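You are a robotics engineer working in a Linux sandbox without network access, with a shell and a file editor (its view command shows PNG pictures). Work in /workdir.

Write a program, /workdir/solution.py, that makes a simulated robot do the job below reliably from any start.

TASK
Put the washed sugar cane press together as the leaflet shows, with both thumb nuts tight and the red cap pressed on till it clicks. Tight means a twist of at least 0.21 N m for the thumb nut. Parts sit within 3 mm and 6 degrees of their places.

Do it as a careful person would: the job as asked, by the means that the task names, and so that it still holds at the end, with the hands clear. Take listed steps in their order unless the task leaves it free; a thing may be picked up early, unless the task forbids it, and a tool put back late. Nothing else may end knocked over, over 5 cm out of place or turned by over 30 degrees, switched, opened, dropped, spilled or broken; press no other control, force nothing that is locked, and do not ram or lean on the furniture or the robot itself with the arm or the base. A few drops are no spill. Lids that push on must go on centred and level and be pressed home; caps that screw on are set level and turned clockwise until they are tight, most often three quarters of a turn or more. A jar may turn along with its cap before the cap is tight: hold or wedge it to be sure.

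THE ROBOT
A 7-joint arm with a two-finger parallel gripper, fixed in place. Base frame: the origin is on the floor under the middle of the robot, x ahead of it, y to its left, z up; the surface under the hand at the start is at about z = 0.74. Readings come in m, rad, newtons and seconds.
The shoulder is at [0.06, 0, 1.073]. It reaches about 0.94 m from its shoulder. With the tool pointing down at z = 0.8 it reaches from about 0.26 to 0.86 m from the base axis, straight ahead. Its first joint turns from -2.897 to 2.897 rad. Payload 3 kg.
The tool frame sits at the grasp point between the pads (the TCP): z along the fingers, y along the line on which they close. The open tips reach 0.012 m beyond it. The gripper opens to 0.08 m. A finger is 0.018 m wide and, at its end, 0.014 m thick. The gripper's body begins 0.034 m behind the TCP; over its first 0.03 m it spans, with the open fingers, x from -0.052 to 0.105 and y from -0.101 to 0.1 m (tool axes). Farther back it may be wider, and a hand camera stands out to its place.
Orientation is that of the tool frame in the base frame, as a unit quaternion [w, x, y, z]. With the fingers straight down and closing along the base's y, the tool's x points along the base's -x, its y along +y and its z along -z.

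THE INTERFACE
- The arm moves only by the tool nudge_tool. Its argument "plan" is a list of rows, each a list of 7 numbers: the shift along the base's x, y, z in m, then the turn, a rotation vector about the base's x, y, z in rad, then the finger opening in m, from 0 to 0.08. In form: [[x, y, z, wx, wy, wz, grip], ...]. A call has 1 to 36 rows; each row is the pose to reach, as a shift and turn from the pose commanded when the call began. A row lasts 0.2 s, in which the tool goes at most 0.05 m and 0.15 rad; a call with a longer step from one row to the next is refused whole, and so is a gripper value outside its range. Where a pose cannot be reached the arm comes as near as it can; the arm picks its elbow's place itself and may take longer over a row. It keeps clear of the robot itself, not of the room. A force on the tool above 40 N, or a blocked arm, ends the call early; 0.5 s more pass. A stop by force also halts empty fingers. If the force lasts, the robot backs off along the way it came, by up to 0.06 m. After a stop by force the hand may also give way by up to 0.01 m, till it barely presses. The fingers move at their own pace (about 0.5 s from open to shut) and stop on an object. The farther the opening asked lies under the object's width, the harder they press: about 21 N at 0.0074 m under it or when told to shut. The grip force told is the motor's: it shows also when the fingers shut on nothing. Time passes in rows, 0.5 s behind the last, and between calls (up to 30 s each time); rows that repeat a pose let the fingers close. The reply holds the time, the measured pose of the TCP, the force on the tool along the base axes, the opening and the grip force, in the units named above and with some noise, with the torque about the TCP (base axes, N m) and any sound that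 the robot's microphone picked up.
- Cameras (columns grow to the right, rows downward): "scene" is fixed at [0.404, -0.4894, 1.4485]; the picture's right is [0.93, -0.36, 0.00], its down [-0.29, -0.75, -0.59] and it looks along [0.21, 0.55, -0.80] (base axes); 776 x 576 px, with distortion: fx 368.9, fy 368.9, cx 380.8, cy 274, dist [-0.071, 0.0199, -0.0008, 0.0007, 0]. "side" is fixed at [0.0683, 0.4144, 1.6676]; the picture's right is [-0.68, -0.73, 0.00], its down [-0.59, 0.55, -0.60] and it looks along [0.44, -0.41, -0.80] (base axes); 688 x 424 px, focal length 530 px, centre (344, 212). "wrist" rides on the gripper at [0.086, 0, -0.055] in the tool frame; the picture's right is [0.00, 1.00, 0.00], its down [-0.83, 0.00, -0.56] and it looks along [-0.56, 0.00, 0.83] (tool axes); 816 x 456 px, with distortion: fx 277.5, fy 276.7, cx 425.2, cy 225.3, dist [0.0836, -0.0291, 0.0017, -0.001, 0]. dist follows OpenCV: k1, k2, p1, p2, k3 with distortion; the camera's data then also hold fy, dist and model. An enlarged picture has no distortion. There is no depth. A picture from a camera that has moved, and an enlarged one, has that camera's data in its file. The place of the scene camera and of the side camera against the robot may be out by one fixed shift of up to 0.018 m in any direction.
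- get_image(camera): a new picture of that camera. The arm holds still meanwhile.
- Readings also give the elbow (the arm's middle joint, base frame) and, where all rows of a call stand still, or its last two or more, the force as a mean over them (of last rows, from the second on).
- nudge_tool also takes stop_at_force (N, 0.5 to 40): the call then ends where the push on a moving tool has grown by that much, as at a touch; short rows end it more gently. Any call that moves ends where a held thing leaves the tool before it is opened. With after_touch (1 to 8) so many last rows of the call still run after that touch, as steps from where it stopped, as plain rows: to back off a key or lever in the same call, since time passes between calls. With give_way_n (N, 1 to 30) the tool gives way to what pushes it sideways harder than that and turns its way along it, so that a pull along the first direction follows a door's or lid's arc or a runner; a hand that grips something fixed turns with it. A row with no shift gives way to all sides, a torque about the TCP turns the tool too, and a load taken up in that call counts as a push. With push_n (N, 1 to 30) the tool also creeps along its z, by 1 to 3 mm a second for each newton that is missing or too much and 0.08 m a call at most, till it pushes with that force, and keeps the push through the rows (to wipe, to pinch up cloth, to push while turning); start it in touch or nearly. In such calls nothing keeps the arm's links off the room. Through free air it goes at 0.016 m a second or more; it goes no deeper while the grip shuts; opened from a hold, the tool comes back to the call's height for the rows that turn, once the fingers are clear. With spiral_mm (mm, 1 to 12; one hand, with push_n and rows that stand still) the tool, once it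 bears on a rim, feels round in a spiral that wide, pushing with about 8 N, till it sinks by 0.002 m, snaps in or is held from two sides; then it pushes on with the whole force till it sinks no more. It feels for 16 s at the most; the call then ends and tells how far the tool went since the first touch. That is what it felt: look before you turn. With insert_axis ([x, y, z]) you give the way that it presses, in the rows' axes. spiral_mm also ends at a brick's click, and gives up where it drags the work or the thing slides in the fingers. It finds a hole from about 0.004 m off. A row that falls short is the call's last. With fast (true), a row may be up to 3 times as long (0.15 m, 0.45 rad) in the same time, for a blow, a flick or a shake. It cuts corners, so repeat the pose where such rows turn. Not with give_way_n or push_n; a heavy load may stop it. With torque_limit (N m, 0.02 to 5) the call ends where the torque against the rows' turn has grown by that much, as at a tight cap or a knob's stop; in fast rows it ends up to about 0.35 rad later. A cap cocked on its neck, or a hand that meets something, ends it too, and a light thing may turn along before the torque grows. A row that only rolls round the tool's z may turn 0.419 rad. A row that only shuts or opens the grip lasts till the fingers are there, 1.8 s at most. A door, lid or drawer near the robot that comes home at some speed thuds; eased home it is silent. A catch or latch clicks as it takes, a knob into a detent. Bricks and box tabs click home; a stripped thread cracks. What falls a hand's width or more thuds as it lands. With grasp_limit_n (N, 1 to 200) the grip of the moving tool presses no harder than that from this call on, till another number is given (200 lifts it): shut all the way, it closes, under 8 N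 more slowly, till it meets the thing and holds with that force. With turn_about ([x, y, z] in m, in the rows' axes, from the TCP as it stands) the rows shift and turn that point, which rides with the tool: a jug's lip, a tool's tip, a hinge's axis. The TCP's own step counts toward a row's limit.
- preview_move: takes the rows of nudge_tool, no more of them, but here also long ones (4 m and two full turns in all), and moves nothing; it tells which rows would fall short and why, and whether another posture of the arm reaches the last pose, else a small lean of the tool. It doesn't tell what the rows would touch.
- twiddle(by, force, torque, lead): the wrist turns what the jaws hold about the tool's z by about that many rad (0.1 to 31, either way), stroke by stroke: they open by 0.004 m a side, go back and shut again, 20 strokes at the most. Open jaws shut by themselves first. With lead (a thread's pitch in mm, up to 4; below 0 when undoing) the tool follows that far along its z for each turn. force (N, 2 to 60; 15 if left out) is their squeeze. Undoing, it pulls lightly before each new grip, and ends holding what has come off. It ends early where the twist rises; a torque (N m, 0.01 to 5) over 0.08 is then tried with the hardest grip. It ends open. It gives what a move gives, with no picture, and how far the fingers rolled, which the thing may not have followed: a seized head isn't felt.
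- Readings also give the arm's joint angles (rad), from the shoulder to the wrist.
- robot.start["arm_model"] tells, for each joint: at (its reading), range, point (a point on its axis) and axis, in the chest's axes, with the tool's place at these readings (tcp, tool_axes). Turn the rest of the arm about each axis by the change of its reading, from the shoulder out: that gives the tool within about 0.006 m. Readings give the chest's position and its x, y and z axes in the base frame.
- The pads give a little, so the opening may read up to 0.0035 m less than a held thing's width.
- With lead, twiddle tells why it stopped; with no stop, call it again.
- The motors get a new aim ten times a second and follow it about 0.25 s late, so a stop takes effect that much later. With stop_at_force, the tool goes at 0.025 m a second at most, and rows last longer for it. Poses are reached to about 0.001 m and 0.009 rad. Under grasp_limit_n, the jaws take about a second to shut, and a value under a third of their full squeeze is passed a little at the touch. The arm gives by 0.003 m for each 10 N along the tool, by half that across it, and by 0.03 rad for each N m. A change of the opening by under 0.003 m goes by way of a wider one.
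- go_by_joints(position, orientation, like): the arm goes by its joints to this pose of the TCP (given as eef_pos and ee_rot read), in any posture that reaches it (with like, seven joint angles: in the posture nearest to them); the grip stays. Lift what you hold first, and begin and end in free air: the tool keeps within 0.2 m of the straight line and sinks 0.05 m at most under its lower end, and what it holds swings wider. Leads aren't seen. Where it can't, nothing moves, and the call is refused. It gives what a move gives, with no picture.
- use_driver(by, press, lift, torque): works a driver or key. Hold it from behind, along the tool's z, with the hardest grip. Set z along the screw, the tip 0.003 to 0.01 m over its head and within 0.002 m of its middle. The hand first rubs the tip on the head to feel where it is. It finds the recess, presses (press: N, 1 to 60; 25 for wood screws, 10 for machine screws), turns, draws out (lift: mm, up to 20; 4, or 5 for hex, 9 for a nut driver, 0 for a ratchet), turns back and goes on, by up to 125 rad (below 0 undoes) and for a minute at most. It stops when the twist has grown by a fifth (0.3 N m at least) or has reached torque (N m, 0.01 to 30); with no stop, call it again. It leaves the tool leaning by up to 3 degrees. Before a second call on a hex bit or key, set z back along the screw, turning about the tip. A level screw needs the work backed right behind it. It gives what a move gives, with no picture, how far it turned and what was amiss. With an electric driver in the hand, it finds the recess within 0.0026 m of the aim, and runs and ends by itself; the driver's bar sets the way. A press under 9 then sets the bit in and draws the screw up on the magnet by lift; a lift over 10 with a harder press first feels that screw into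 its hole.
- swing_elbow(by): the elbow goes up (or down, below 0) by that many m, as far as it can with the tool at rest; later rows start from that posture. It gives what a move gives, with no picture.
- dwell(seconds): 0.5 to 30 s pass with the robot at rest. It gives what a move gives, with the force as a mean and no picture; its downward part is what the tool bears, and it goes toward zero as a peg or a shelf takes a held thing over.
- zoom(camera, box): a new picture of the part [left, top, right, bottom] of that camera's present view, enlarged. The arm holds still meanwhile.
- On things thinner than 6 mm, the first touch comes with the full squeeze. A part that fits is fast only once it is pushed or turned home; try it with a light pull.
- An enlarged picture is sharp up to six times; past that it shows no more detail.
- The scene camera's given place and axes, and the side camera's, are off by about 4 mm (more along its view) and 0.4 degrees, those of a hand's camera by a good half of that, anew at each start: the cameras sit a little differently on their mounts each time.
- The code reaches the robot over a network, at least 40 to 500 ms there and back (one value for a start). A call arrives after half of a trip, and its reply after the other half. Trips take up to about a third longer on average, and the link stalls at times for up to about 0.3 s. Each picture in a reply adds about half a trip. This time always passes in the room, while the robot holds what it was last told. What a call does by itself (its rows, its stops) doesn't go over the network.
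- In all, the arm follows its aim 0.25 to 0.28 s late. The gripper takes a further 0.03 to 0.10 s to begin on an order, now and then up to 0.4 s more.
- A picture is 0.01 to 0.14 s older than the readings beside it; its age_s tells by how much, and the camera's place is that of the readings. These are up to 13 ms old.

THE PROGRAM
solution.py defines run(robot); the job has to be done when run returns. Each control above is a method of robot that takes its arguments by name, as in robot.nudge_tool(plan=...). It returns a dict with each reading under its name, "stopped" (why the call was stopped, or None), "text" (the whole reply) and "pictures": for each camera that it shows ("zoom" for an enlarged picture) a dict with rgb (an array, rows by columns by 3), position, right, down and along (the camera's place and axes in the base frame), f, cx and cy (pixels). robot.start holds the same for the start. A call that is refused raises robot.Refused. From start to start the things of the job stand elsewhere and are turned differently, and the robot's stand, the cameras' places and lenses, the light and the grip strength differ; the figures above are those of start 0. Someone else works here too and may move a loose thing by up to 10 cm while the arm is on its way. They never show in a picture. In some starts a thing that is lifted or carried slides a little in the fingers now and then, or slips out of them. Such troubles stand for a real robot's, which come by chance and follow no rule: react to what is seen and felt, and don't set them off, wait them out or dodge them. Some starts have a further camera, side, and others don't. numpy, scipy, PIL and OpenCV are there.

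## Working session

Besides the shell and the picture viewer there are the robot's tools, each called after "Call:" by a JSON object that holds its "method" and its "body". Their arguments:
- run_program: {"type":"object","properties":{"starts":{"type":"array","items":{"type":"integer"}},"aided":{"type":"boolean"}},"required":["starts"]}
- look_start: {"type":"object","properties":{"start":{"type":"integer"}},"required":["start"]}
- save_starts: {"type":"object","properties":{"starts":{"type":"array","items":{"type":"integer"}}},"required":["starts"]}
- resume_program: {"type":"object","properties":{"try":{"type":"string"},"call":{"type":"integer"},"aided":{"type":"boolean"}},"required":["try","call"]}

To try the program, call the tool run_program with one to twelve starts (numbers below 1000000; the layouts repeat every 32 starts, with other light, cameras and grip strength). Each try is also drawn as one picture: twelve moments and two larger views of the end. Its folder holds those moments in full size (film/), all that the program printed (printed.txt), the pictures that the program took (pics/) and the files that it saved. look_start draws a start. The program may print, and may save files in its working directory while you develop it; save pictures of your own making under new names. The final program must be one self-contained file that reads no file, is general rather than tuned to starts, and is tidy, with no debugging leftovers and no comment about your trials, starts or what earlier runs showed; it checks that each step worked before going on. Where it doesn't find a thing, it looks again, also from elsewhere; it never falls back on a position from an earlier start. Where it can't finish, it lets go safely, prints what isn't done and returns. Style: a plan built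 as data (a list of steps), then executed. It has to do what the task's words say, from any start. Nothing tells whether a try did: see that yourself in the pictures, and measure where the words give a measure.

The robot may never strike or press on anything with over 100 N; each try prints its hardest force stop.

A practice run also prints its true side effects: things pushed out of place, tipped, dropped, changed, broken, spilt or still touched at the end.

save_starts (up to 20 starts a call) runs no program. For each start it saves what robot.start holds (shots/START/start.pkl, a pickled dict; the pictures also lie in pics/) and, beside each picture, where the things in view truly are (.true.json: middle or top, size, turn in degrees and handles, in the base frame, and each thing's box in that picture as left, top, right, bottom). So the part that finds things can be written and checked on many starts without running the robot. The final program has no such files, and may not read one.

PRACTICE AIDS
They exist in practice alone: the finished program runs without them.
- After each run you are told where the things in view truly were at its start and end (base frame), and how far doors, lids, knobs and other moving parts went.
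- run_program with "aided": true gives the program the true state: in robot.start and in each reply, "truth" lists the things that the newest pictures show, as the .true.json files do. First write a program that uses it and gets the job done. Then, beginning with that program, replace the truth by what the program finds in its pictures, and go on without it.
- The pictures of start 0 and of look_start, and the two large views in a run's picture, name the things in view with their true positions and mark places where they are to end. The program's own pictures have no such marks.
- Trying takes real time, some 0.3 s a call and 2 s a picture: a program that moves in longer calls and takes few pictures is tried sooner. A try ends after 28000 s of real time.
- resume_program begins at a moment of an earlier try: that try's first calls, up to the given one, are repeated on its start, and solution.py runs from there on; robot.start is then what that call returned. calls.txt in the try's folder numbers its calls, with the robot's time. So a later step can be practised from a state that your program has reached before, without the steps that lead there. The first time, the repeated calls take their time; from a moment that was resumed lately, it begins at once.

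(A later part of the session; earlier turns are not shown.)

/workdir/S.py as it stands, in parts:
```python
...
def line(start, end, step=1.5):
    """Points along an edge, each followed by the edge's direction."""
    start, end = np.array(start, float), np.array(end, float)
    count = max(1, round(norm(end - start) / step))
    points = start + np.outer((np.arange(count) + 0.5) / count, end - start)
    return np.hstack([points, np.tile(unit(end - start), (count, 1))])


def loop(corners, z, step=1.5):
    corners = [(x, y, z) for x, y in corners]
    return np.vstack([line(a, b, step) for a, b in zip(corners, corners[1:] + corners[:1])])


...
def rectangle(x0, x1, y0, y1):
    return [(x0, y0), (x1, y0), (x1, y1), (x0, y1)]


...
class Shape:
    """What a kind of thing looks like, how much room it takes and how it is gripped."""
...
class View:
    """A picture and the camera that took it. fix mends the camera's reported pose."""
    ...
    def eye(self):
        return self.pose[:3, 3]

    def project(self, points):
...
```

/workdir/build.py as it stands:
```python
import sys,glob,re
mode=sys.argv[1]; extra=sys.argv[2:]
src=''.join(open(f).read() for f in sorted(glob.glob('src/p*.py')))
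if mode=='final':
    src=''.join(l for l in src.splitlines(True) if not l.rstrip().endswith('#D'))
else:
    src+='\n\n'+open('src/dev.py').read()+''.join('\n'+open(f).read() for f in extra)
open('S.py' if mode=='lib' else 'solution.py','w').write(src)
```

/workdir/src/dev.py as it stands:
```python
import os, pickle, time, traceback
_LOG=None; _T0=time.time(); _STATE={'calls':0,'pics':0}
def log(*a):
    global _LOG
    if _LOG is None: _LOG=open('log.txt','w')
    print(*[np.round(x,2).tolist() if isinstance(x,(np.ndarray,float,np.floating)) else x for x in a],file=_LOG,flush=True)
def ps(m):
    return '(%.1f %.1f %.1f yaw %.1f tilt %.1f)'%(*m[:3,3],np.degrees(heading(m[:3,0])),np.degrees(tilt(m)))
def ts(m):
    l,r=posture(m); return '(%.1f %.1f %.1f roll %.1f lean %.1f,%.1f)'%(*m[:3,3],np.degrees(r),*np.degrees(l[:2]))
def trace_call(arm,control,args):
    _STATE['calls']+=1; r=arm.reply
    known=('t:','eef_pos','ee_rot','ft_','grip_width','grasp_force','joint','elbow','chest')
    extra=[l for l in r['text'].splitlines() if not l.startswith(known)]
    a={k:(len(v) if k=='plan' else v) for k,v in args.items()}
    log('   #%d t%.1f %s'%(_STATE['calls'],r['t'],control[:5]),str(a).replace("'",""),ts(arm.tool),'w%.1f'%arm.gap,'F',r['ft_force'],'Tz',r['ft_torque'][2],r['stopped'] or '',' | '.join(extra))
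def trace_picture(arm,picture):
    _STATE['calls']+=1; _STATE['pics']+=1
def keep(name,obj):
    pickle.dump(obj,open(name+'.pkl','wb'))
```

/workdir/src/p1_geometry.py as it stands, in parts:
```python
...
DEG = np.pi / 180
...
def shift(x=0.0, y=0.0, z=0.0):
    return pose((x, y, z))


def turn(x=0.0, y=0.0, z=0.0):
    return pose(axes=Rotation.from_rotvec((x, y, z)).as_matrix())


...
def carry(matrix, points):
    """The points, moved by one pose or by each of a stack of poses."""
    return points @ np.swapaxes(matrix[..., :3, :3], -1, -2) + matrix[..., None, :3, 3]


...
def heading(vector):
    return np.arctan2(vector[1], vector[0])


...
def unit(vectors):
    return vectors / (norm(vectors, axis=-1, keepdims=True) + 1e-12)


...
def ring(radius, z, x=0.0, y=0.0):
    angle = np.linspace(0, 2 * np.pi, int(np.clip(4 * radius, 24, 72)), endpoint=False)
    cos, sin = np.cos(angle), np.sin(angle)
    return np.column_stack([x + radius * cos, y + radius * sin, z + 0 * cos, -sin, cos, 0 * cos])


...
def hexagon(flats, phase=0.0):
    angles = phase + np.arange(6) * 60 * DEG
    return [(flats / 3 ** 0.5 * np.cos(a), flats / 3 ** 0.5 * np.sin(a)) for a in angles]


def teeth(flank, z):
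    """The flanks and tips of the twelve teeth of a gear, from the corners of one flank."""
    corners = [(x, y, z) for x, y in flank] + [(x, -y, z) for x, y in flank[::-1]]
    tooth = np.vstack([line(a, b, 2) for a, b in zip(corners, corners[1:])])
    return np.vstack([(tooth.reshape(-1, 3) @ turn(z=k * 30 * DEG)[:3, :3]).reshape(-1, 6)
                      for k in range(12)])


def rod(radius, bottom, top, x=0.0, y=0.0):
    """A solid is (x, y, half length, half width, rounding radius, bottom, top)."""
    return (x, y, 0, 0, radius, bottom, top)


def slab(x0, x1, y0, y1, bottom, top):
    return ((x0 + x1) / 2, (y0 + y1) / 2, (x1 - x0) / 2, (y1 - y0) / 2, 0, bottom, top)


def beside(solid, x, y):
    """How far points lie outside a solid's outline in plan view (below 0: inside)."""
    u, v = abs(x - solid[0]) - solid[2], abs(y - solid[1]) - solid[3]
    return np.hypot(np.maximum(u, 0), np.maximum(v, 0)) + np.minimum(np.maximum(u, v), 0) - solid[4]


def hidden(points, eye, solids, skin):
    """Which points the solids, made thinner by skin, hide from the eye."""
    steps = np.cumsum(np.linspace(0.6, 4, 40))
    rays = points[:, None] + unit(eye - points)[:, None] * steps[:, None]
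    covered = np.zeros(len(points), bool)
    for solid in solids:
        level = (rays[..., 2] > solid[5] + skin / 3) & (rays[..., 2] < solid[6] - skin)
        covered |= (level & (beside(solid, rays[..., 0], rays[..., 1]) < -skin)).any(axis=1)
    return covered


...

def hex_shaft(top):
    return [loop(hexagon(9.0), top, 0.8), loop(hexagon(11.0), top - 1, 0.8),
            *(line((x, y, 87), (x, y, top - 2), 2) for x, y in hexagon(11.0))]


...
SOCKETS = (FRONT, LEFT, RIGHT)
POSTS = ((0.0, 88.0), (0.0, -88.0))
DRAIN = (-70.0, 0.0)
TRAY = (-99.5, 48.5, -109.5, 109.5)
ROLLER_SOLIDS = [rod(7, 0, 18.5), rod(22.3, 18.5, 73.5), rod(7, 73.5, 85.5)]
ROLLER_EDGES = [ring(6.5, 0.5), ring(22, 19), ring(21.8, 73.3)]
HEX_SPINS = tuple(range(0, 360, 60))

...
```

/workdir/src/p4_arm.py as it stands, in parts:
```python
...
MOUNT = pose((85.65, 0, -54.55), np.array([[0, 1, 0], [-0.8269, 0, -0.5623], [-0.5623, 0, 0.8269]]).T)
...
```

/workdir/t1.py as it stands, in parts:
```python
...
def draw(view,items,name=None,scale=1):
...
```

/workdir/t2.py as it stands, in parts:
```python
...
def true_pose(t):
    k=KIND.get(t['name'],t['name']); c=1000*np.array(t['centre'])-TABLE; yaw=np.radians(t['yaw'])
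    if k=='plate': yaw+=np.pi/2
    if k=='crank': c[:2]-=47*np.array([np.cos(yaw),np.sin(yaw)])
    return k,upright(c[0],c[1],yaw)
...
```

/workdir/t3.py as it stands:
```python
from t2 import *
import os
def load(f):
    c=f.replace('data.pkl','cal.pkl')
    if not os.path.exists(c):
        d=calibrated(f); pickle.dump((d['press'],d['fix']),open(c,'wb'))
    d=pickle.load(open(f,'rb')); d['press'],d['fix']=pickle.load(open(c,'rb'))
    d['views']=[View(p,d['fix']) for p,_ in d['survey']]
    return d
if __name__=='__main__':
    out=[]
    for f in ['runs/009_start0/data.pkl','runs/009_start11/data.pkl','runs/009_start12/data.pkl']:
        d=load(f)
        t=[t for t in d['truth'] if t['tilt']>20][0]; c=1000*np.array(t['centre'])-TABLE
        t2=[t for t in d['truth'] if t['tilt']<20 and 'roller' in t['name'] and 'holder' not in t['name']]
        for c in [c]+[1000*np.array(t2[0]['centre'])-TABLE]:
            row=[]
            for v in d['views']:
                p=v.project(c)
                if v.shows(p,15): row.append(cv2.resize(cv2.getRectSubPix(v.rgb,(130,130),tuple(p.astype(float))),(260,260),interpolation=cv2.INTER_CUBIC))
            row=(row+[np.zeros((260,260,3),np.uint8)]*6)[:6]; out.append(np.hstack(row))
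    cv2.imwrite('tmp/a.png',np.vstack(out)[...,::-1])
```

View /workdir/tmp/a.png

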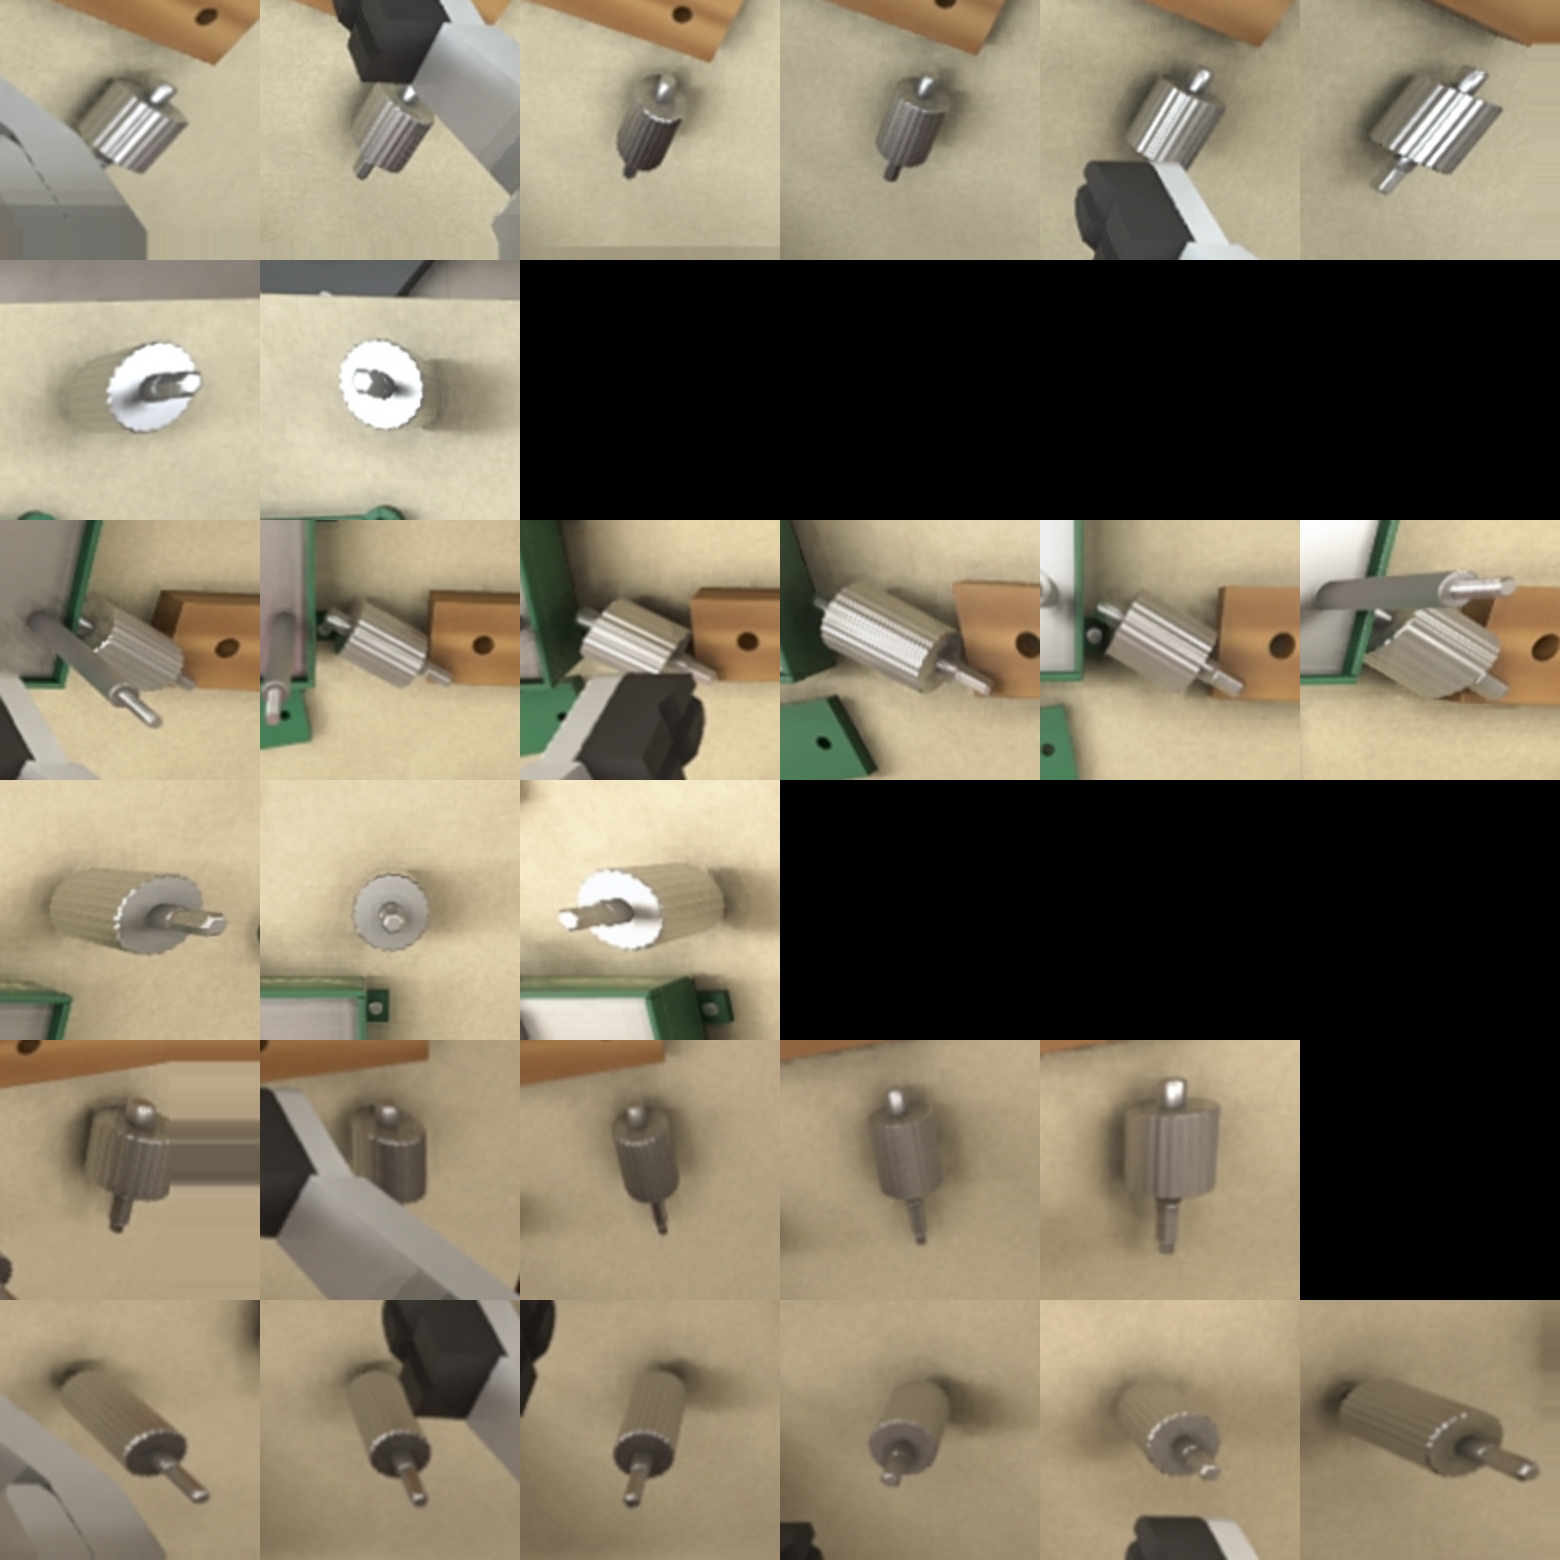

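```bash
cd /workdir && cat > t4.py <<'E'
from t3 import *
d=load('runs/009_start0/data.pkl')
def box(x,y,z): return [loop(rectangle(-x,x,-y,y),z,4),loop(rectangle(-x,x,-y,y),0,4)]+[line((a,b,0),(a,b,z),4) for a,b in rectangle(-x,x,-y,y)]
ims=[]
sv=View(d['start']['pictures']['side'])
for v in [d['views'][6],d['views'][5],d['views'][7],sv]:
    it=[]
    for t in d['truth']:
        if t['name'] in('leaflet','paper cup carton','roller holder'):
            s=1000*np.array(t['size']); it.append((Shape([],box(s[0]/2,s[1]/2,s[2])),true_pose(t)[1],(0,0,255)))
    im=draw(v,it); ims.append(cv2.resize(im,(816,456)) if im.shape[0]!=456 else im)
cv2.imwrite('tmp/a.png',np.vstack([np.hstack(ims[:2]),np.hstack(ims[2:])]))
E
python3 t4.py
```

```text
(no output)
```

View /workdir/tmp/a.png

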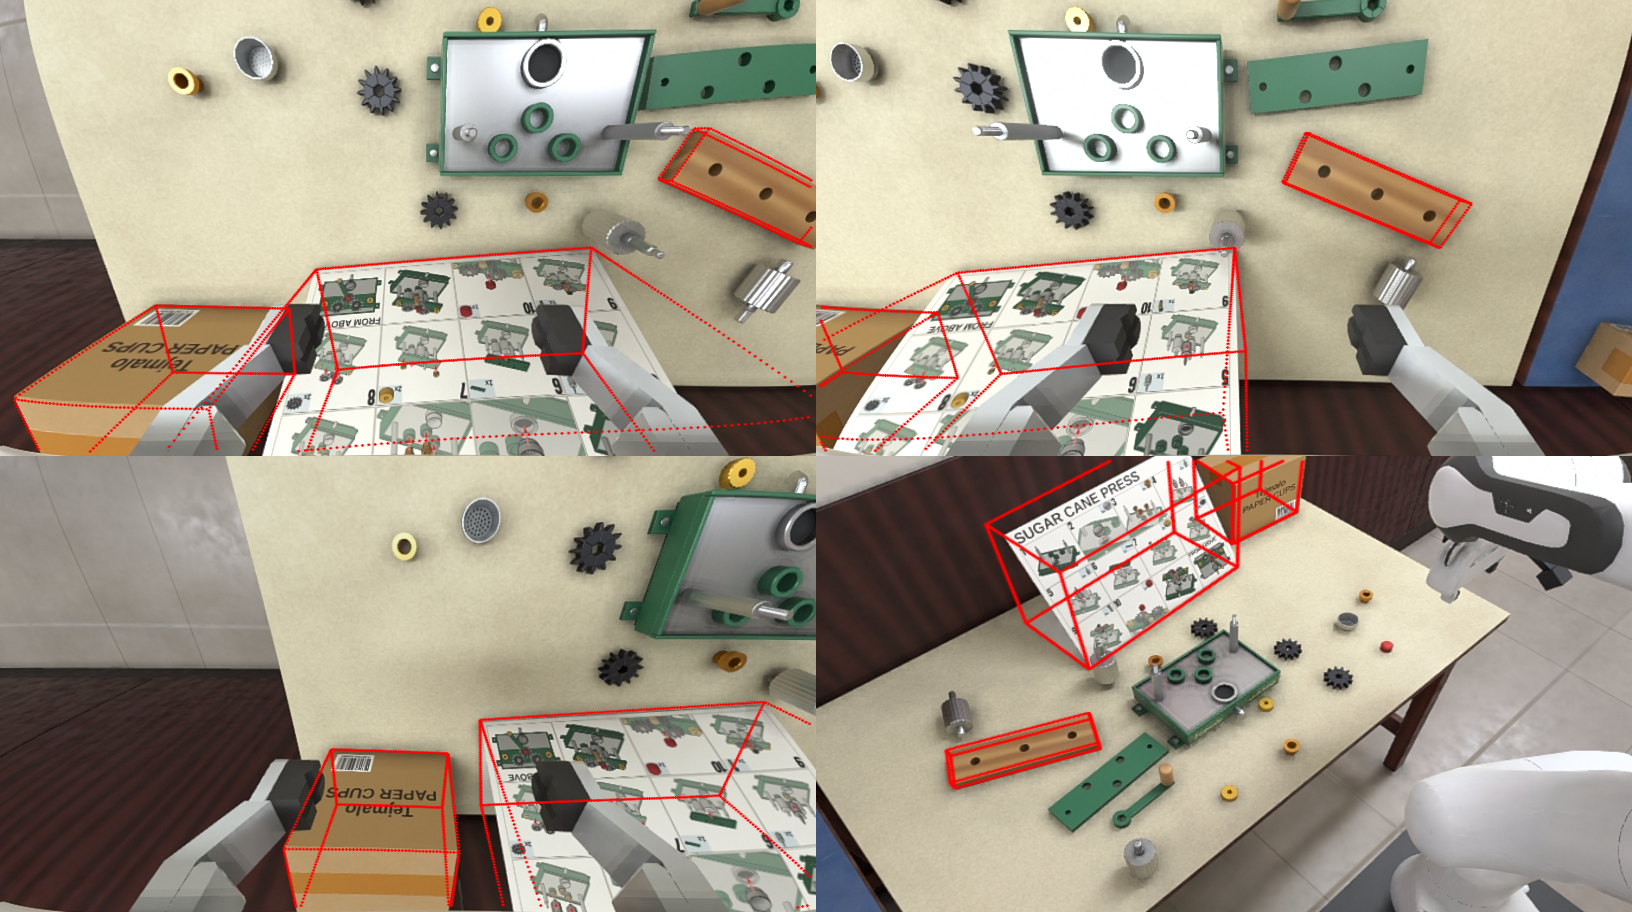

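Call:
{"method": "run_program", "body": {"starts": [2,3,5,7,9,10,14,15], "aided": true}}

```text
start 2: the program ran to its end; ended at 93 s after 50 calls; force stops 0; side effects: none; picture: runs/010_start2/film.png
truly, at the start (base frame, m): juice strainer middle [0.596, 0.09, 0.751], turned -123.0 degrees; bronze bushing middle [0.304, -0.045, 0.751], turned 116.0 degrees; bronze bushing middle [0.638, -0.012, 0.751], turned 152.0 degrees; bronze bushing middle [0.59, 0.157, 0.751], turned 83.0 degrees; short roller middle [0.661, 0.501, 0.793], turned -50.0 degrees; short roller middle [0.637, 0.375, 0.793], turned -103.0 degrees; long roller middle [0.371, 0.499, 0.802], turned -84.0 degrees; top plate middle [0.443, 0.47, 0.746], turned -90.0 degrees; gear middle [0.58, -0.116, 0.747], turned 143.0 degrees; gear middle [0.454, -0.17, 0.747], turned -30.0 degrees; gear middle [0.355, 0.121, 0.747], turned 40.0 degrees; crank middle [0.336, 0.33, 0.771], turned 170.0 degrees; thumb nut middle [0.524, 0.083, 0.746], turned -36.0 degrees; thumb nut middle [0.429, 0.03, 0.746], turned -122.0 degrees; crank cap middle [0.73, -0.116, 0.748], turned 53.0 degrees
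truly, at the end (base frame, m): juice strainer middle [0.596, 0.09, 0.751], turned -123.0 degrees; bronze bushing middle [0.304, -0.045, 0.751], turned 116.0 degrees; bronze bushing middle [0.638, -0.012, 0.751], turned 152.0 degrees; bronze bushing middle [0.59, 0.157, 0.751], turned 83.0 degrees; short roller middle [0.661, 0.501, 0.793], turned -50.0 degrees; short roller middle [0.637, 0.375, 0.793], turned -103.0 degrees; long roller middle [0.371, 0.499, 0.802], turned -84.0 degrees; top plate middle [0.443, 0.47, 0.746], turned -90.0 degrees; gear middle [0.58, -0.116, 0.747], turned 143.0 degrees; gear middle [0.454, -0.17, 0.747], turned -30.0 degrees; gear middle [0.355, 0.121, 0.747], turned 40.0 degrees; crank middle [0.336, 0.33, 0.771], turned 170.0 degrees; thumb nut middle [0.524, 0.083, 0.746], turned -36.0 degrees; thumb nut middle [0.429, 0.03, 0.746], turned -122.0 degrees; crank cap middle [0.73, -0.116, 0.748], turned 53.0 degrees; paper cup carton middle [0.84, -0.22, 0.825], turned -93.0 degrees

start 3: the program ran to its end; ended at 96 s after 48 calls; force stops 0; side effects: none; picture: runs/010_start3/film.png
truly, at the start (base frame, m): juice strainer middle [0.726, 0.096, 0.751], turned -155.0 degrees; bronze bushing middle [0.677, -0.013, 0.751], turned -166.0 degrees; bronze bushing middle [0.784, 0.335, 0.751], turned 22.0 degrees; bronze bushing middle [0.701, 0.314, 0.751], turned 44.0 degrees; short roller middle [0.381, 0.302, 0.793], turned -103.0 degrees; short roller middle [0.482, 0.688, 0.793], turned -166.0 degrees; long roller middle [0.232, 0.391, 0.802], turned -164.0 degrees; top plate middle [0.316, 0.502, 0.746], turned -42.0 degrees; gear middle [0.82, 0.202, 0.747], turned -105.0 degrees; gear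 middle [0.647, 0.16, 0.747], turned 34.0 degrees; gear middle [0.516, 0.525, 0.747], turned -170.0 degrees; crank middle [0.242, 0.472, 0.771], turned -45.0 degrees; thumb nut middle [0.549, 0.116, 0.746], turned 48.0 degrees; thumb nut middle [0.447, 0.243, 0.746], turned 93.0 degrees; crank cap middle [0.618, 0.066, 0.748], turned -107.0 degrees; roller holder middle [0.361, 0.615, 0.75], turned -45.0 degrees
truly, at the end (base frame, m): juice strainer middle [0.726, 0.096, 0.751], turned -155.0 degrees; bronze bushing middle [0.677, -0.013, 0.751], turned -166.0 degrees; bronze bushing middle [0.784, 0.335, 0.751], turned 22.0 degrees; bronze bushing middle [0.701, 0.314, 0.751], turned 44.0 degrees; short roller middle [0.381, 0.302, 0.793], turned -103.0 degrees; short roller middle [0.482, 0.688, 0.793], turned -166.0 degrees; long roller middle [0.232, 0.391, 0.802], turned -164.0 degrees; top plate middle [0.316, 0.502, 0.746], turned -42.0 degrees; gear middle [0.82, 0.202, 0.747], turned -105.0 degrees; gear middle [0.647, 0.16, 0.747], turned 34.0 degrees; gear middle [0.516, 0.525, 0.747], turned -170.0 degrees; crank middle [0.242, 0.472, 0.771], turned -45.0 degrees; thumb nut middle [0.549, 0.116, 0.746], turned 48.0 degrees; thumb nut middle [0.447, 0.243, 0.746], turned 93.0 degrees; crank cap middle [0.618, 0.066, 0.748], turned -107.0 degrees

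start 5: the program ran to its end; ended at 88 s after 45 calls; force stops 0; side effects: none; picture: runs/010_start5/film.png
truly, at the start (base frame, m): juice strainer middle [0.487, -0.146, 0.751], turned 137.0 degrees; bronze bushing middle [0.615, -0.381, 0.751], turned 167.0 degrees; bronze bushing middle [0.559, -0.469, 0.751], turned 68.0 degrees; bronze bushing middle [0.485, -0.374, 0.751], turned 93.0 degrees; short roller middle [0.466, 0.209, 0.793], turned -39.0 degrees; short roller middle [0.555, 0.348, 0.793], turned -126.0 degrees; long roller middle [0.495, -0.012, 0.802], turned 47.0 degrees; top plate middle [0.654, 0.197, 0.746], turned -91.0 degrees; gear middle [0.83, -0.165, 0.747], turned 53.0 degrees; gear middle [0.817, -0.424, 0.747], turned 165.0 degrees; gear middle [0.646, -0.238, 0.747], turned 42.0 degrees; crank middle [0.557, 0.202, 0.771], turned -77.0 degrees; thumb nut middle [0.586, -0.131, 0.746], turned 164.0 degrees; thumb nut middle [0.771, -0.499, 0.746], turned 39.0 degrees; crank cap middle [0.565, -0.371, 0.748], turned -71.0 degrees
truly, at the end (base frame, m): juice strainer middle [0.487, -0.146, 0.751], turned 137.0 degrees; bronze bushing middle [0.615, -0.381, 0.751], turned 167.0 degrees; bronze bushing middle [0.559, -0.469, 0.751], turned 68.0 degrees; bronze bushing middle [0.485, -0.374, 0.751], turned 93.0 degrees; short roller middle [0.466, 0.209, 0.793], turned -39.0 degrees; short roller middle [0.555, 0.348, 0.793], turned -126.0 degrees; long roller middle [0.495, -0.012, 0.802], turned 47.0 degrees; top plate middle [0.654, 0.197, 0.746], turned -91.0 degrees; gear middle [0.83, -0.165, 0.747], turned 53.0 degrees; gear middle [0.817, -0.424, 0.747], turned 165.0 degrees; gear middle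 [0.646, -0.238, 0.747], turned 42.0 degrees; crank middle [0.557, 0.202, 0.771], turned -77.0 degrees; thumb nut middle [0.586, -0.131, 0.746], turned 164.0 degrees; thumb nut middle [0.771, -0.499, 0.746], turned 39.0 degrees; crank cap middle [0.565, -0.371, 0.748], turned -71.0 degrees; leaflet middle [1.002, -0.011, 0.873], turned -89.0 degrees

start 7: the program ran to its end; ended at 122 s after 57 calls; force stops 0; side effects: none; picture: runs/010_start7/film.png
truly, at the start (base frame, m): juice strainer middle [0.681, 0.191, 0.751], turned -177.0 degrees; bronze bushing middle [0.458, 0.499, 0.751], turned -42.0 degrees; bronze bushing middle [0.646, 0.453, 0.751], turned 176.0 degrees; bronze bushing middle [0.444, 0.401, 0.751], turned 7.0 degrees; short roller middle [0.262, 0.781, 0.793], turned 48.0 degrees; short roller middle [0.315, 0.726, 0.793], turned 82.0 degrees; long roller middle [0.345, 0.644, 0.802], turned -18.0 degrees; top plate middle [0.097, 0.675, 0.746], turned 134.0 degrees; gear middle [0.562, 0.117, 0.747], turned -143.0 degrees; gear middle [0.536, 0.235, 0.747], turned -108.0 degrees; gear middle [0.39, 0.17, 0.747], turned -64.0 degrees; crank middle [-0.009, 0.626, 0.771], turned -144.0 degrees; thumb nut middle [0.343, 0.27, 0.746], turned 80.0 degrees; thumb nut middle [0.202, 0.438, 0.746], turned 90.0 degrees; crank cap middle [0.246, 0.402, 0.748], turned -112.0 degrees
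truly, at the end (base frame, m): juice strainer middle [0.681, 0.191, 0.751], turned -177.0 degrees; bronze bushing middle [0.458, 0.499, 0.751], turned -42.0 degrees; bronze bushing middle [0.646, 0.453, 0.751], turned 176.0 degrees; bronze bushing middle [0.444, 0.401, 0.751], turned 7.0 degrees; short roller middle [0.262, 0.781, 0.793], turned 48.0 degrees; short roller middle [0.315, 0.726, 0.793], turned 82.0 degrees; long roller middle [0.345, 0.644, 0.802], turned -18.0 degrees; top plate middle [0.097, 0.675, 0.746], turned 134.0 degrees; gear middle [0.562, 0.117, 0.747], turned -143.0 degrees; gear middle [0.536, 0.235, 0.747], turned -108.0 degrees; gear middle [0.39, 0.17, 0.747], turned -64.0 degrees; crank middle [-0.009, 0.626, 0.771], turned -144.0 degrees; thumb nut middle [0.343, 0.27, 0.746], turned 80.0 degrees; thumb nut middle [0.202, 0.438, 0.746], turned 90.0 degrees; crank cap middle [0.246, 0.402, 0.748], turned -112.0 degrees; paper cup carton middle [0.891, 0.438, 0.825], turned -48.0 degrees

start 9: the program ran to its end; ended at 126 s after 56 calls; force stops 0; side effects: none; picture: runs/010_start9/film.png
truly, at the start (base frame, m): juice strainer middle [0.538, -0.172, 0.751], turned -68.0 degrees; bronze bushing middle [0.853, -0.114, 0.751], turned 116.0 degrees; bronze bushing middle [0.523, -0.005, 0.751], turned 56.0 degrees; bronze bushing middle [0.766, -0.18, 0.751], turned -2.0 degrees; short roller middle [0.495, 0.09, 0.793], turned -170.0 degrees; short roller middle [0.823, 0.45, 0.793], turned 3.0 degrees; long roller middle [0.84, 0.236, 0.802], turned 33.0 degrees; top plate middle [0.612, 0.328, 0.746], turned -92.0 degrees; gear middle [0.481, -0.293, 0.747], turned -129.0 degrees; gear middle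 [0.676, -0.19, 0.747], turned -111.0 degrees; gear middle [0.799, 0.071, 0.747], turned -172.0 degrees; crank middle [0.503, 0.28, 0.771], turned 128.0 degrees; thumb nut middle [0.746, -0.239, 0.746], turned -7.0 degrees; thumb nut middle [0.876, -0.296, 0.746], turned -1.0 degrees; crank cap middle [0.658, -0.379, 0.748], turned -48.0 degrees
truly, at the end (base frame, m): juice strainer middle [0.538, -0.172, 0.751], turned -68.0 degrees; bronze bushing middle [0.853, -0.114, 0.751], turned 116.0 degrees; bronze bushing middle [0.523, -0.005, 0.751], turned 56.0 degrees; bronze bushing middle [0.766, -0.18, 0.751], turned -2.0 degrees; short roller middle [0.495, 0.09, 0.793], turned -170.0 degrees; short roller middle [0.823, 0.45, 0.793], turned 3.0 degrees; long roller middle [0.84, 0.236, 0.802], turned 33.0 degrees; top plate middle [0.612, 0.328, 0.746], turned -92.0 degrees; gear middle [0.481, -0.293, 0.747], turned -129.0 degrees; gear middle [0.676, -0.19, 0.747], turned -111.0 degrees; gear middle [0.799, 0.071, 0.747], turned -172.0 degrees; crank middle [0.503, 0.28, 0.771], turned 128.0 degrees; thumb nut middle [0.746, -0.239, 0.746], turned -7.0 degrees; thumb nut middle [0.876, -0.296, 0.746], turned -1.0 degrees; crank cap middle [0.658, -0.379, 0.748], turned -48.0 degrees; paper cup carton middle [1.04, -0.47, 0.825], turned -93.0 degrees

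start 10: the program ran to its end; ended at 87 s after 45 calls; force stops 0; side effects: none; picture: runs/010_start10/film.png
truly, at the start (base frame, m): juice strainer middle [0.452, 0.132, 0.751], turned 38.0 degrees; bronze bushing middle [0.723, 0.23, 0.751], turned 27.0 degrees; bronze bushing middle [0.631, -0.115, 0.751], turned -22.0 degrees; bronze bushing middle [0.541, -0.015, 0.751], turned 128.0 degrees; short roller middle [0.287, 0.308, 0.793], turned 3.0 degrees; short roller middle [0.424, 0.452, 0.762], turned 53.0 degrees; long roller middle [0.369, 0.249, 0.802], turned 2.0 degrees; top plate middle [0.188, 0.48, 0.746], turned -60.0 degrees; gear middle [0.662, 0.179, 0.747], turned 161.0 degrees; gear middle [0.808, -0.058, 0.747], turned 123.0 degrees; gear middle [0.708, 0.024, 0.747], turned -25.0 degrees; crank middle [0.159, 0.337, 0.771], turned -22.0 degrees; thumb nut middle [0.624, -0.028, 0.746], turned -144.0 degrees; thumb nut middle [0.608, 0.135, 0.746], turned 146.0 degrees; crank cap middle [0.643, 0.059, 0.748], turned -106.0 degrees
truly, at the end (base frame, m): juice strainer middle [0.452, 0.132, 0.751], turned 38.0 degrees; bronze bushing middle [0.723, 0.23, 0.751], turned 27.0 degrees; bronze bushing middle [0.631, -0.115, 0.751], turned -22.0 degrees; bronze bushing middle [0.541, -0.015, 0.751], turned 128.0 degrees; short roller middle [0.287, 0.308, 0.793], turned 3.0 degrees; short roller middle [0.424, 0.452, 0.762], turned 53.0 degrees; long roller middle [0.369, 0.249, 0.802], turned 2.0 degrees; top plate middle [0.188, 0.48, 0.746], turned -60.0 degrees; gear middle [0.662, 0.179, 0.747], turned 161.0 degrees; gear middle [0.808, -0.058, 0.747], turned 123.0 degrees; gear middle [0.708, 0.024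, 0.747], turned -25.0 degrees; crank middle [0.159, 0.337, 0.771], turned -22.0 degrees; thumb nut middle [0.624, -0.028, 0.746], turned -144.0 degrees; thumb nut middle [0.608, 0.135, 0.746], turned 146.0 degrees; crank cap middle [0.643, 0.059, 0.748], turned -106.0 degrees; paper cup carton middle [1.032, 0.227, 0.825], turned -48.0 degrees

start 14: the program ran to its end; ended at 91 s after 47 calls; force stops 0; side effects: none; picture: runs/010_start14/film.png
truly, at the start (base frame, m): juice strainer middle [0.647, 0.493, 0.751], turned -4.0 degrees; bronze bushing middle [0.482, 0.217, 0.751], turned -32.0 degrees; bronze bushing middle [0.501, 0.312, 0.751], turned 48.0 degrees; bronze bushing middle [0.824, 0.182, 0.751], turned -126.0 degrees; short roller middle [0.57, 0.628, 0.793], turned -96.0 degrees; short roller middle [0.244, 0.454, 0.793], turned 103.0 degrees; long roller middle [0.345, 0.362, 0.802], turned -33.0 degrees; top plate middle [0.24, 0.666, 0.746], turned -45.0 degrees; gear middle [0.662, 0.209, 0.747], turned 98.0 degrees; gear middle [0.571, 0.278, 0.747], turned -16.0 degrees; gear middle [0.852, 0.32, 0.747], turned -73.0 degrees; crank middle [0.19, 0.562, 0.771], turned -63.0 degrees; thumb nut middle [0.631, 0.117, 0.746], turned 114.0 degrees; thumb nut middle [0.699, 0.435, 0.746], turned 109.0 degrees; crank cap middle [0.664, 0.346, 0.748], turned -133.0 degrees
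truly, at the end (base frame, m): juice strainer middle [0.647, 0.493, 0.751], turned -4.0 degrees; bronze bushing middle [0.482, 0.217, 0.751], turned -32.0 degrees; bronze bushing middle [0.501, 0.312, 0.751], turned 48.0 degrees; bronze bushing middle [0.824, 0.182, 0.751], turned -126.0 degrees; short roller middle [0.57, 0.628, 0.793], turned -96.0 degrees; short roller middle [0.244, 0.454, 0.793], turned 103.0 degrees; long roller middle [0.345, 0.362, 0.802], turned -33.0 degrees; top plate middle [0.24, 0.666, 0.746], turned -45.0 degrees; gear middle [0.662, 0.209, 0.747], turned 98.0 degrees; gear middle [0.571, 0.278, 0.747], turned -16.0 degrees; gear middle [0.852, 0.32, 0.747], turned -73.0 degrees; crank middle [0.19, 0.562, 0.771], turned -63.0 degrees; thumb nut middle [0.631, 0.117, 0.746], turned 114.0 degrees; thumb nut middle [0.699, 0.435, 0.746], turned 109.0 degrees; crank cap middle [0.664, 0.346, 0.748], turned -133.0 degrees; paper cup carton middle [1.068, 0.403, 0.825], turned -48.0 degrees

start 15: the program ran to its end; ended at 98 s after 45 calls; force stops 0; side effects: none; picture: runs/010_start15/film.png
truly, at the start (base frame, m): juice strainer middle [0.556, -0.231, 0.751], turned 3.0 degrees; bronze bushing middle [0.728, -0.167, 0.751], turned 100.0 degrees; bronze bushing middle [0.571, -0.331, 0.751], turned -84.0 degrees; bronze bushing middle [0.62, -0.371, 0.751], turned 128.0 degrees; short roller middle [0.442, -0.014, 0.793], turned 24.0 degrees; short roller middle [0.824, 0.212, 0.762], turned 95.0 degrees; long roller middle [0.725, 0.036, 0.802], turned -2.0 degrees; top plate middle [0.566, 0.238, 0.746], turned -81.0 degrees; gear middle [0.51, -0.445, 0.747], turned 80.0 degrees; gear middle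 [0.742, -0.352, 0.747], turned 49.0 degrees; gear middle [0.43, -0.123, 0.747], turned -157.0 degrees; crank middle [0.451, 0.202, 0.771], turned 132.0 degrees; thumb nut middle [0.367, -0.21, 0.746], turned -179.0 degrees; thumb nut middle [0.558, -0.554, 0.746], turned -121.0 degrees; crank cap middle [0.369, -0.287, 0.748], turned 121.0 degrees
truly, at the end (base frame, m): juice strainer middle [0.556, -0.231, 0.751], turned 3.0 degrees; bronze bushing middle [0.728, -0.167, 0.751], turned 100.0 degrees; bronze bushing middle [0.571, -0.331, 0.751], turned -84.0 degrees; bronze bushing middle [0.62, -0.371, 0.751], turned 128.0 degrees; short roller middle [0.442, -0.014, 0.793], turned 24.0 degrees; short roller middle [0.824, 0.212, 0.762], turned 95.0 degrees; long roller middle [0.725, 0.036, 0.802], turned -2.0 degrees; top plate middle [0.566, 0.238, 0.746], turned -81.0 degrees; gear middle [0.51, -0.445, 0.747], turned 80.0 degrees; gear middle [0.742, -0.352, 0.747], turned 49.0 degrees; gear middle [0.43, -0.123, 0.747], turned -157.0 degrees; crank middle [0.451, 0.202, 0.771], turned 132.0 degrees; thumb nut middle [0.367, -0.21, 0.746], turned -179.0 degrees; thumb nut middle [0.558, -0.554, 0.746], turned -121.0 degrees; crank cap middle [0.369, -0.287, 0.748], turned 121.0 degrees
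```

```bash
cd /workdir && python3 - <<'E'
s=open('src/p1_geometry.py').read()
a=s.index('def hidden(');b=s.index('def hex_shaft')
s=s[:a]+'''def outside(solid, points):
    """How far points lie outside a solid (below 0: inside)."""
    u = beside(solid, points[..., 0], points[..., 1])
    v = np.maximum(solid[5] - points[..., 2], points[..., 2] - solid[6])
    return np.hypot(np.maximum(u, 0), np.maximum(v, 0)) + np.minimum(np.maximum(u, v), 0)


def surface(solid):
    """Points spread over a solid's faces."""
    x, y, long, wide, radius, bottom, top = solid
    step = max(4.5, max(long, wide) / 14)
    axes = [np.linspace(-half, half, int(2 * half / step) + 2)
            for half in (long + radius, wide + radius, (top - bottom) / 2)]
    cube = np.stack(np.meshgrid(*axes, indexing="ij"), axis=-1)
    shell = np.ones(cube.shape[:3], bool)
    shell[1:-1, 1:-1, 1:-1] = False
    points = cube[shell]
    if radius:
        points[:, :2] = unit(points[:, :2]) * abs(points[:, :2]).max(axis=1, keepdims=True)
    return points + (x, y, (top + bottom) / 2)


def hidden(points, eye, solids, skin):
    """Which points the solids, made thinner by skin, hide from the eye."""
    steps = np.cumsum(np.linspace(0.6, 4, 40))
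    rays = points[:, None] + unit(eye - points)[:, None] * steps[:, None]
    covered = np.zeros(len(points), bool)
    for solid in solids:
        level = (rays[..., 2] > solid[5] + skin / 3) & (rays[..., 2] < solid[6] - skin)
        covered |= (level & (beside(solid, rays[..., 0], rays[..., 1]) < -skin)).any(axis=1)
    return covered


@dataclass
class Shape:
    """What a kind of thing looks like, how much room it takes and how it is gripped."""
    solids: list
    edges: list = field(default_factory=list)
    smooth: tuple = ()        # the solids whose round sides show as outlines
    period: float = 0.0       # the turn after which it looks the same; 0 if it is round
    tint: str = "steel"
    spot: tuple = (0, 0, 10)  # a point well inside the part that has that tint
    rests: tuple = (np.eye(4),)               # the ways it can lie on the table, upright first
    stations: tuple = ()      # where it is gripped: (height of the grasp point, width there)
    spins: tuple = tuple(range(0, 360, 10))   # the hand's headings that suit it, in degrees

    @cached_property
    def height(self):
        return max(solid[6] for solid in self.solids)

    @cached_property
    def cloud(self):
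        return np.vstack([surface(solid) for solid in self.solids])

    def outline(self, eye):
        """The edges in sight of an eye, all in the thing's own frame."""
        found = list(self.edges)
        for x, y, _, _, radius, bottom, top in (self.solids[i] for i in self.smooth):
            away = eye[:2] - (x, y)
            if norm(away) > 2 * radius:
                for side in (1, -1):
                    angle = heading(away) + side * np.arccos(radius / norm(away))
                    foot = (x + radius * np.cos(angle), y + radius * np.sin(angle))
                    found.append(line((*foot, bottom + 1), (*foot, top - 1)))
        found = np.vstack(found)
        return found[~hidden(found[:, :3], eye, self.solids, 1.1)]


def block(long, wide, high, **more):
    corners = rectangle(-long / 2, long / 2, -wide / 2, wide / 2)
    edges = [loop(corners, 0, 8), loop(corners, high, 8), *(line((*at, 0), (*at, high), 8) for at in corners)]
    return Shape([slab(-long / 2, long / 2, -wide / 2, wide / 2, 0, high)], edges, period=180 * DEG, **more)


def fingers(opening):
    """The hand is described in the tool's frame."""
    half = opening / 2
    return [slab(-wide, wide, *sorted((side * half, side * (half + thick))), back, tip) for side in (1, -1)
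            for wide, thick, back, tip in ((9, 14, -3, 12), (10, 19, -14, -3), (10.5, 26, -34, -14))]


PALM = [slab(-23, 23, -102, 101, -50, -34), slab(-32, 32, -103, 103, -105, -50), slab(-52, -30, -19, 19, -97, -42),
        slab(66, 112, -15, 15, -86, -45), slab(30, 66, -15, 15, -105, -66), rod(52, -250, -105)]


'''+s[b:]
a=s.index('HEX_SPINS =')
s=s[:a]+'''ROLLER_RESTS = (np.eye(4), shift(-46, 0, 22.3) @ turn(y=90 * DEG))

SHAPES = {
    "press": Shape(
        [slab(*TRAY, 0, 47), rod(23, 0, 51, *DRAIN), slab(-124, -99, -6, 6, 0, 38),
         slab(-90, -66, -129, 129, 0, 9), slab(16, 40, -129, 129, 0, 9),
         *(rod(16, 40, 56, *at) for at in SOCKETS), *(rod(8, 40, 121, *at) for at in POSTS),
         *(rod(4, 121, 142.5, *at) for at in POSTS)],
        [*(ring(radius, 56, *at) for at in SOCKETS for radius in (11.2, 15.0)),
         ring(18.3, 51, *DRAIN), ring(21.9, 51, *DRAIN)], period=360 * DEG),
    "leaflet": Shape(
        [slab(0, 306, -210, 210, -4, 0)], [loop(rectangle(0, 306, -210, 210), 0, 8)],
        period=360 * DEG, spot=(6, 0, 0), rests=(turn(y=-60 * DEG),)),
    "carton": block(130, 200, 170, tint="gold", spot=(0, 0, 85)),
    "holder": block(70, 240, 21, tint="gold", spot=(0, 40, 21)),
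    "strainer": Shape(
        [rod(17, 0, 9), rod(20.9, 9, 22.3)], [ring(20.9, 22.3), ring(19.65, 22.3), ring(20.9, 9)],
        smooth=(1,), spot=(0, 0, 16), stations=((23.5, 42),)),
    "bushing": Shape(
        [rod(9.8, 0, 12), rod(14, 12, 22)], [ring(14, 22), ring(8.25, 22), ring(14, 12), ring(9.8, 1)],
        smooth=(0, 1), tint="gold", spot=(0, 0, 17), stations=((26, 28),)),
    "short roller": Shape(
        [*ROLLER_SOLIDS, rod(6.2, 85.5, 107)], [*ROLLER_EDGES, ring(5.3, 106.6)], smooth=(0, 1, 2, 3),
        spot=(0, 0, 68), rests=ROLLER_RESTS, stations=((99, 11), (64, 45), (48, 45))),
    "long roller": Shape(
        [*ROLLER_SOLIDS, rod(6.2, 85.5, 115), rod(4, 115, 125)], [*ROLLER_EDGES, ring(3.5, 124.6)],
        smooth=(0, 1, 2, 3, 4), spot=(0, 0, 68), rests=ROLLER_RESTS, stations=((102, 11), (68, 45), (48, 45))),
    "short shaft": Shape([rod(6.2, 85.5, 107)], hex_shaft(107), period=60 * DEG),
    "long shaft": Shape([rod(6.2, 85.5, 115), rod(4.6, 115, 125)],
                        [*hex_shaft(115), ring(3.5, 124.6)], period=60 * DEG),
    "plate": Shape(
        [slab(-29, 29, -105, 105, 0, 12)],
        [loop(rectangle(-29, 29, -105, 105), 12, 4), *(ring(7.62, 12, *at) for at in SOCKETS),
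         *(ring(4.72, 12, *at) for at in POSTS)],
        period=360 * DEG, tint="green", spot=(5, 0, 12), stations=((16, 58),), spins=(90, 270)),
    "nut": Shape(
        [rod(14, 0, 12)], [ring(13.1, 12), ring(13.8, 11.2), ring(4.3, 12), ring(13.6, 0.5)],
        smooth=(0,), tint="gold", stations=((14, 28),)),
    "gear": Shape(
        [rod(27.3, 0, 14)],
        [teeth([(19.2, 2.4), (23, 2.2), (27.2, 0.85)], 13.3), teeth([(19.2, 1.6), (23, 1.4), (26.2, 0.3)], 14),
         loop(hexagon(12.0), 13, 1), loop(hexagon(14.0), 14, 1)],
        period=30 * DEG, tint="dark", stations=((14, 53),), spins=tuple(range(15, 360, 30))),
    "crank": Shape(
        [rod(14, 0, 14), slab(12, 104, -8, 8, 0, 8), rod(11, 8, 62, x=96)],
        [ring(13.2, 14), ring(14, 13.2), loop(hexagon(12, 30 * DEG), 13, 1), loop(hexagon(14, 30 * DEG), 14, 1),
         line((16, 8, 7.5), (84, 8, 7.5), 2), line((16, -8, 7.5), (84, -8, 7.5), 2)],
        smooth=(2,), period=360 * DEG, tint="green", stations=((14, 28),), spins=(0, 10, -10, 20, -20, 160, 200)),
    "cap": Shape(
        [rod(12, 0, 16.3)], [ring(9, 16.3), ring(12, 13.3), ring(12, 0)],
        smooth=(0,), tint="red", stations=((14, 24),)),
}


@dataclass(eq=False)
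class Thing:
    kind: str
    place: np.ndarray
    fixed: bool = False       # the press, and every part once it sits in its seat

    @property
    def shape(self):
        return SHAPES[self.kind]

    @property
    def cloud(self):
        return carry(self.place, self.shape.cloud)

    def distance(self, points):
        local = carry(inv(self.place), points)
        return np.min([outside(solid, local) for solid in self.shape.solids], axis=0)
'''
open('src/p1_geometry.py','w').write(s)
E
python3 build.py lib && cat > t4.py <<'E'
from t3 import *
ims=[]
for f,i in (('runs/009_start0/data.pkl',6),('runs/010_start10/data.pkl',6),('runs/010_start7/data.pkl',5),('runs/010_start9/data.pkl',5)):
    d=load(f); v=d['views'][i]; it=[]
    for t in d['truth']:
        if t['name']=='leaflet':
            T=true_pose(t)[1]@turn(z=np.pi/2)@shift(-96.5)@SHAPES['leaflet'].rests[0]; it.append((SHAPES['leaflet'],T,(0,0,255)))
    im=draw(v,it); tool=v.reported@inv(MOUNT)
    for so in fingers(80):
        p=v.project(carry(tool,surface(so))).astype(np.int32); cv2.polylines(im,[cv2.convexHull(p)],True,(255,0,0))
    ims.append(im)
cv2.imwrite('tmp/a.png',np.vstack([np.hstack(ims[:2]),np.hstack(ims[2:])]))
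E
python3 t4.py
```

```text
(no output)
```

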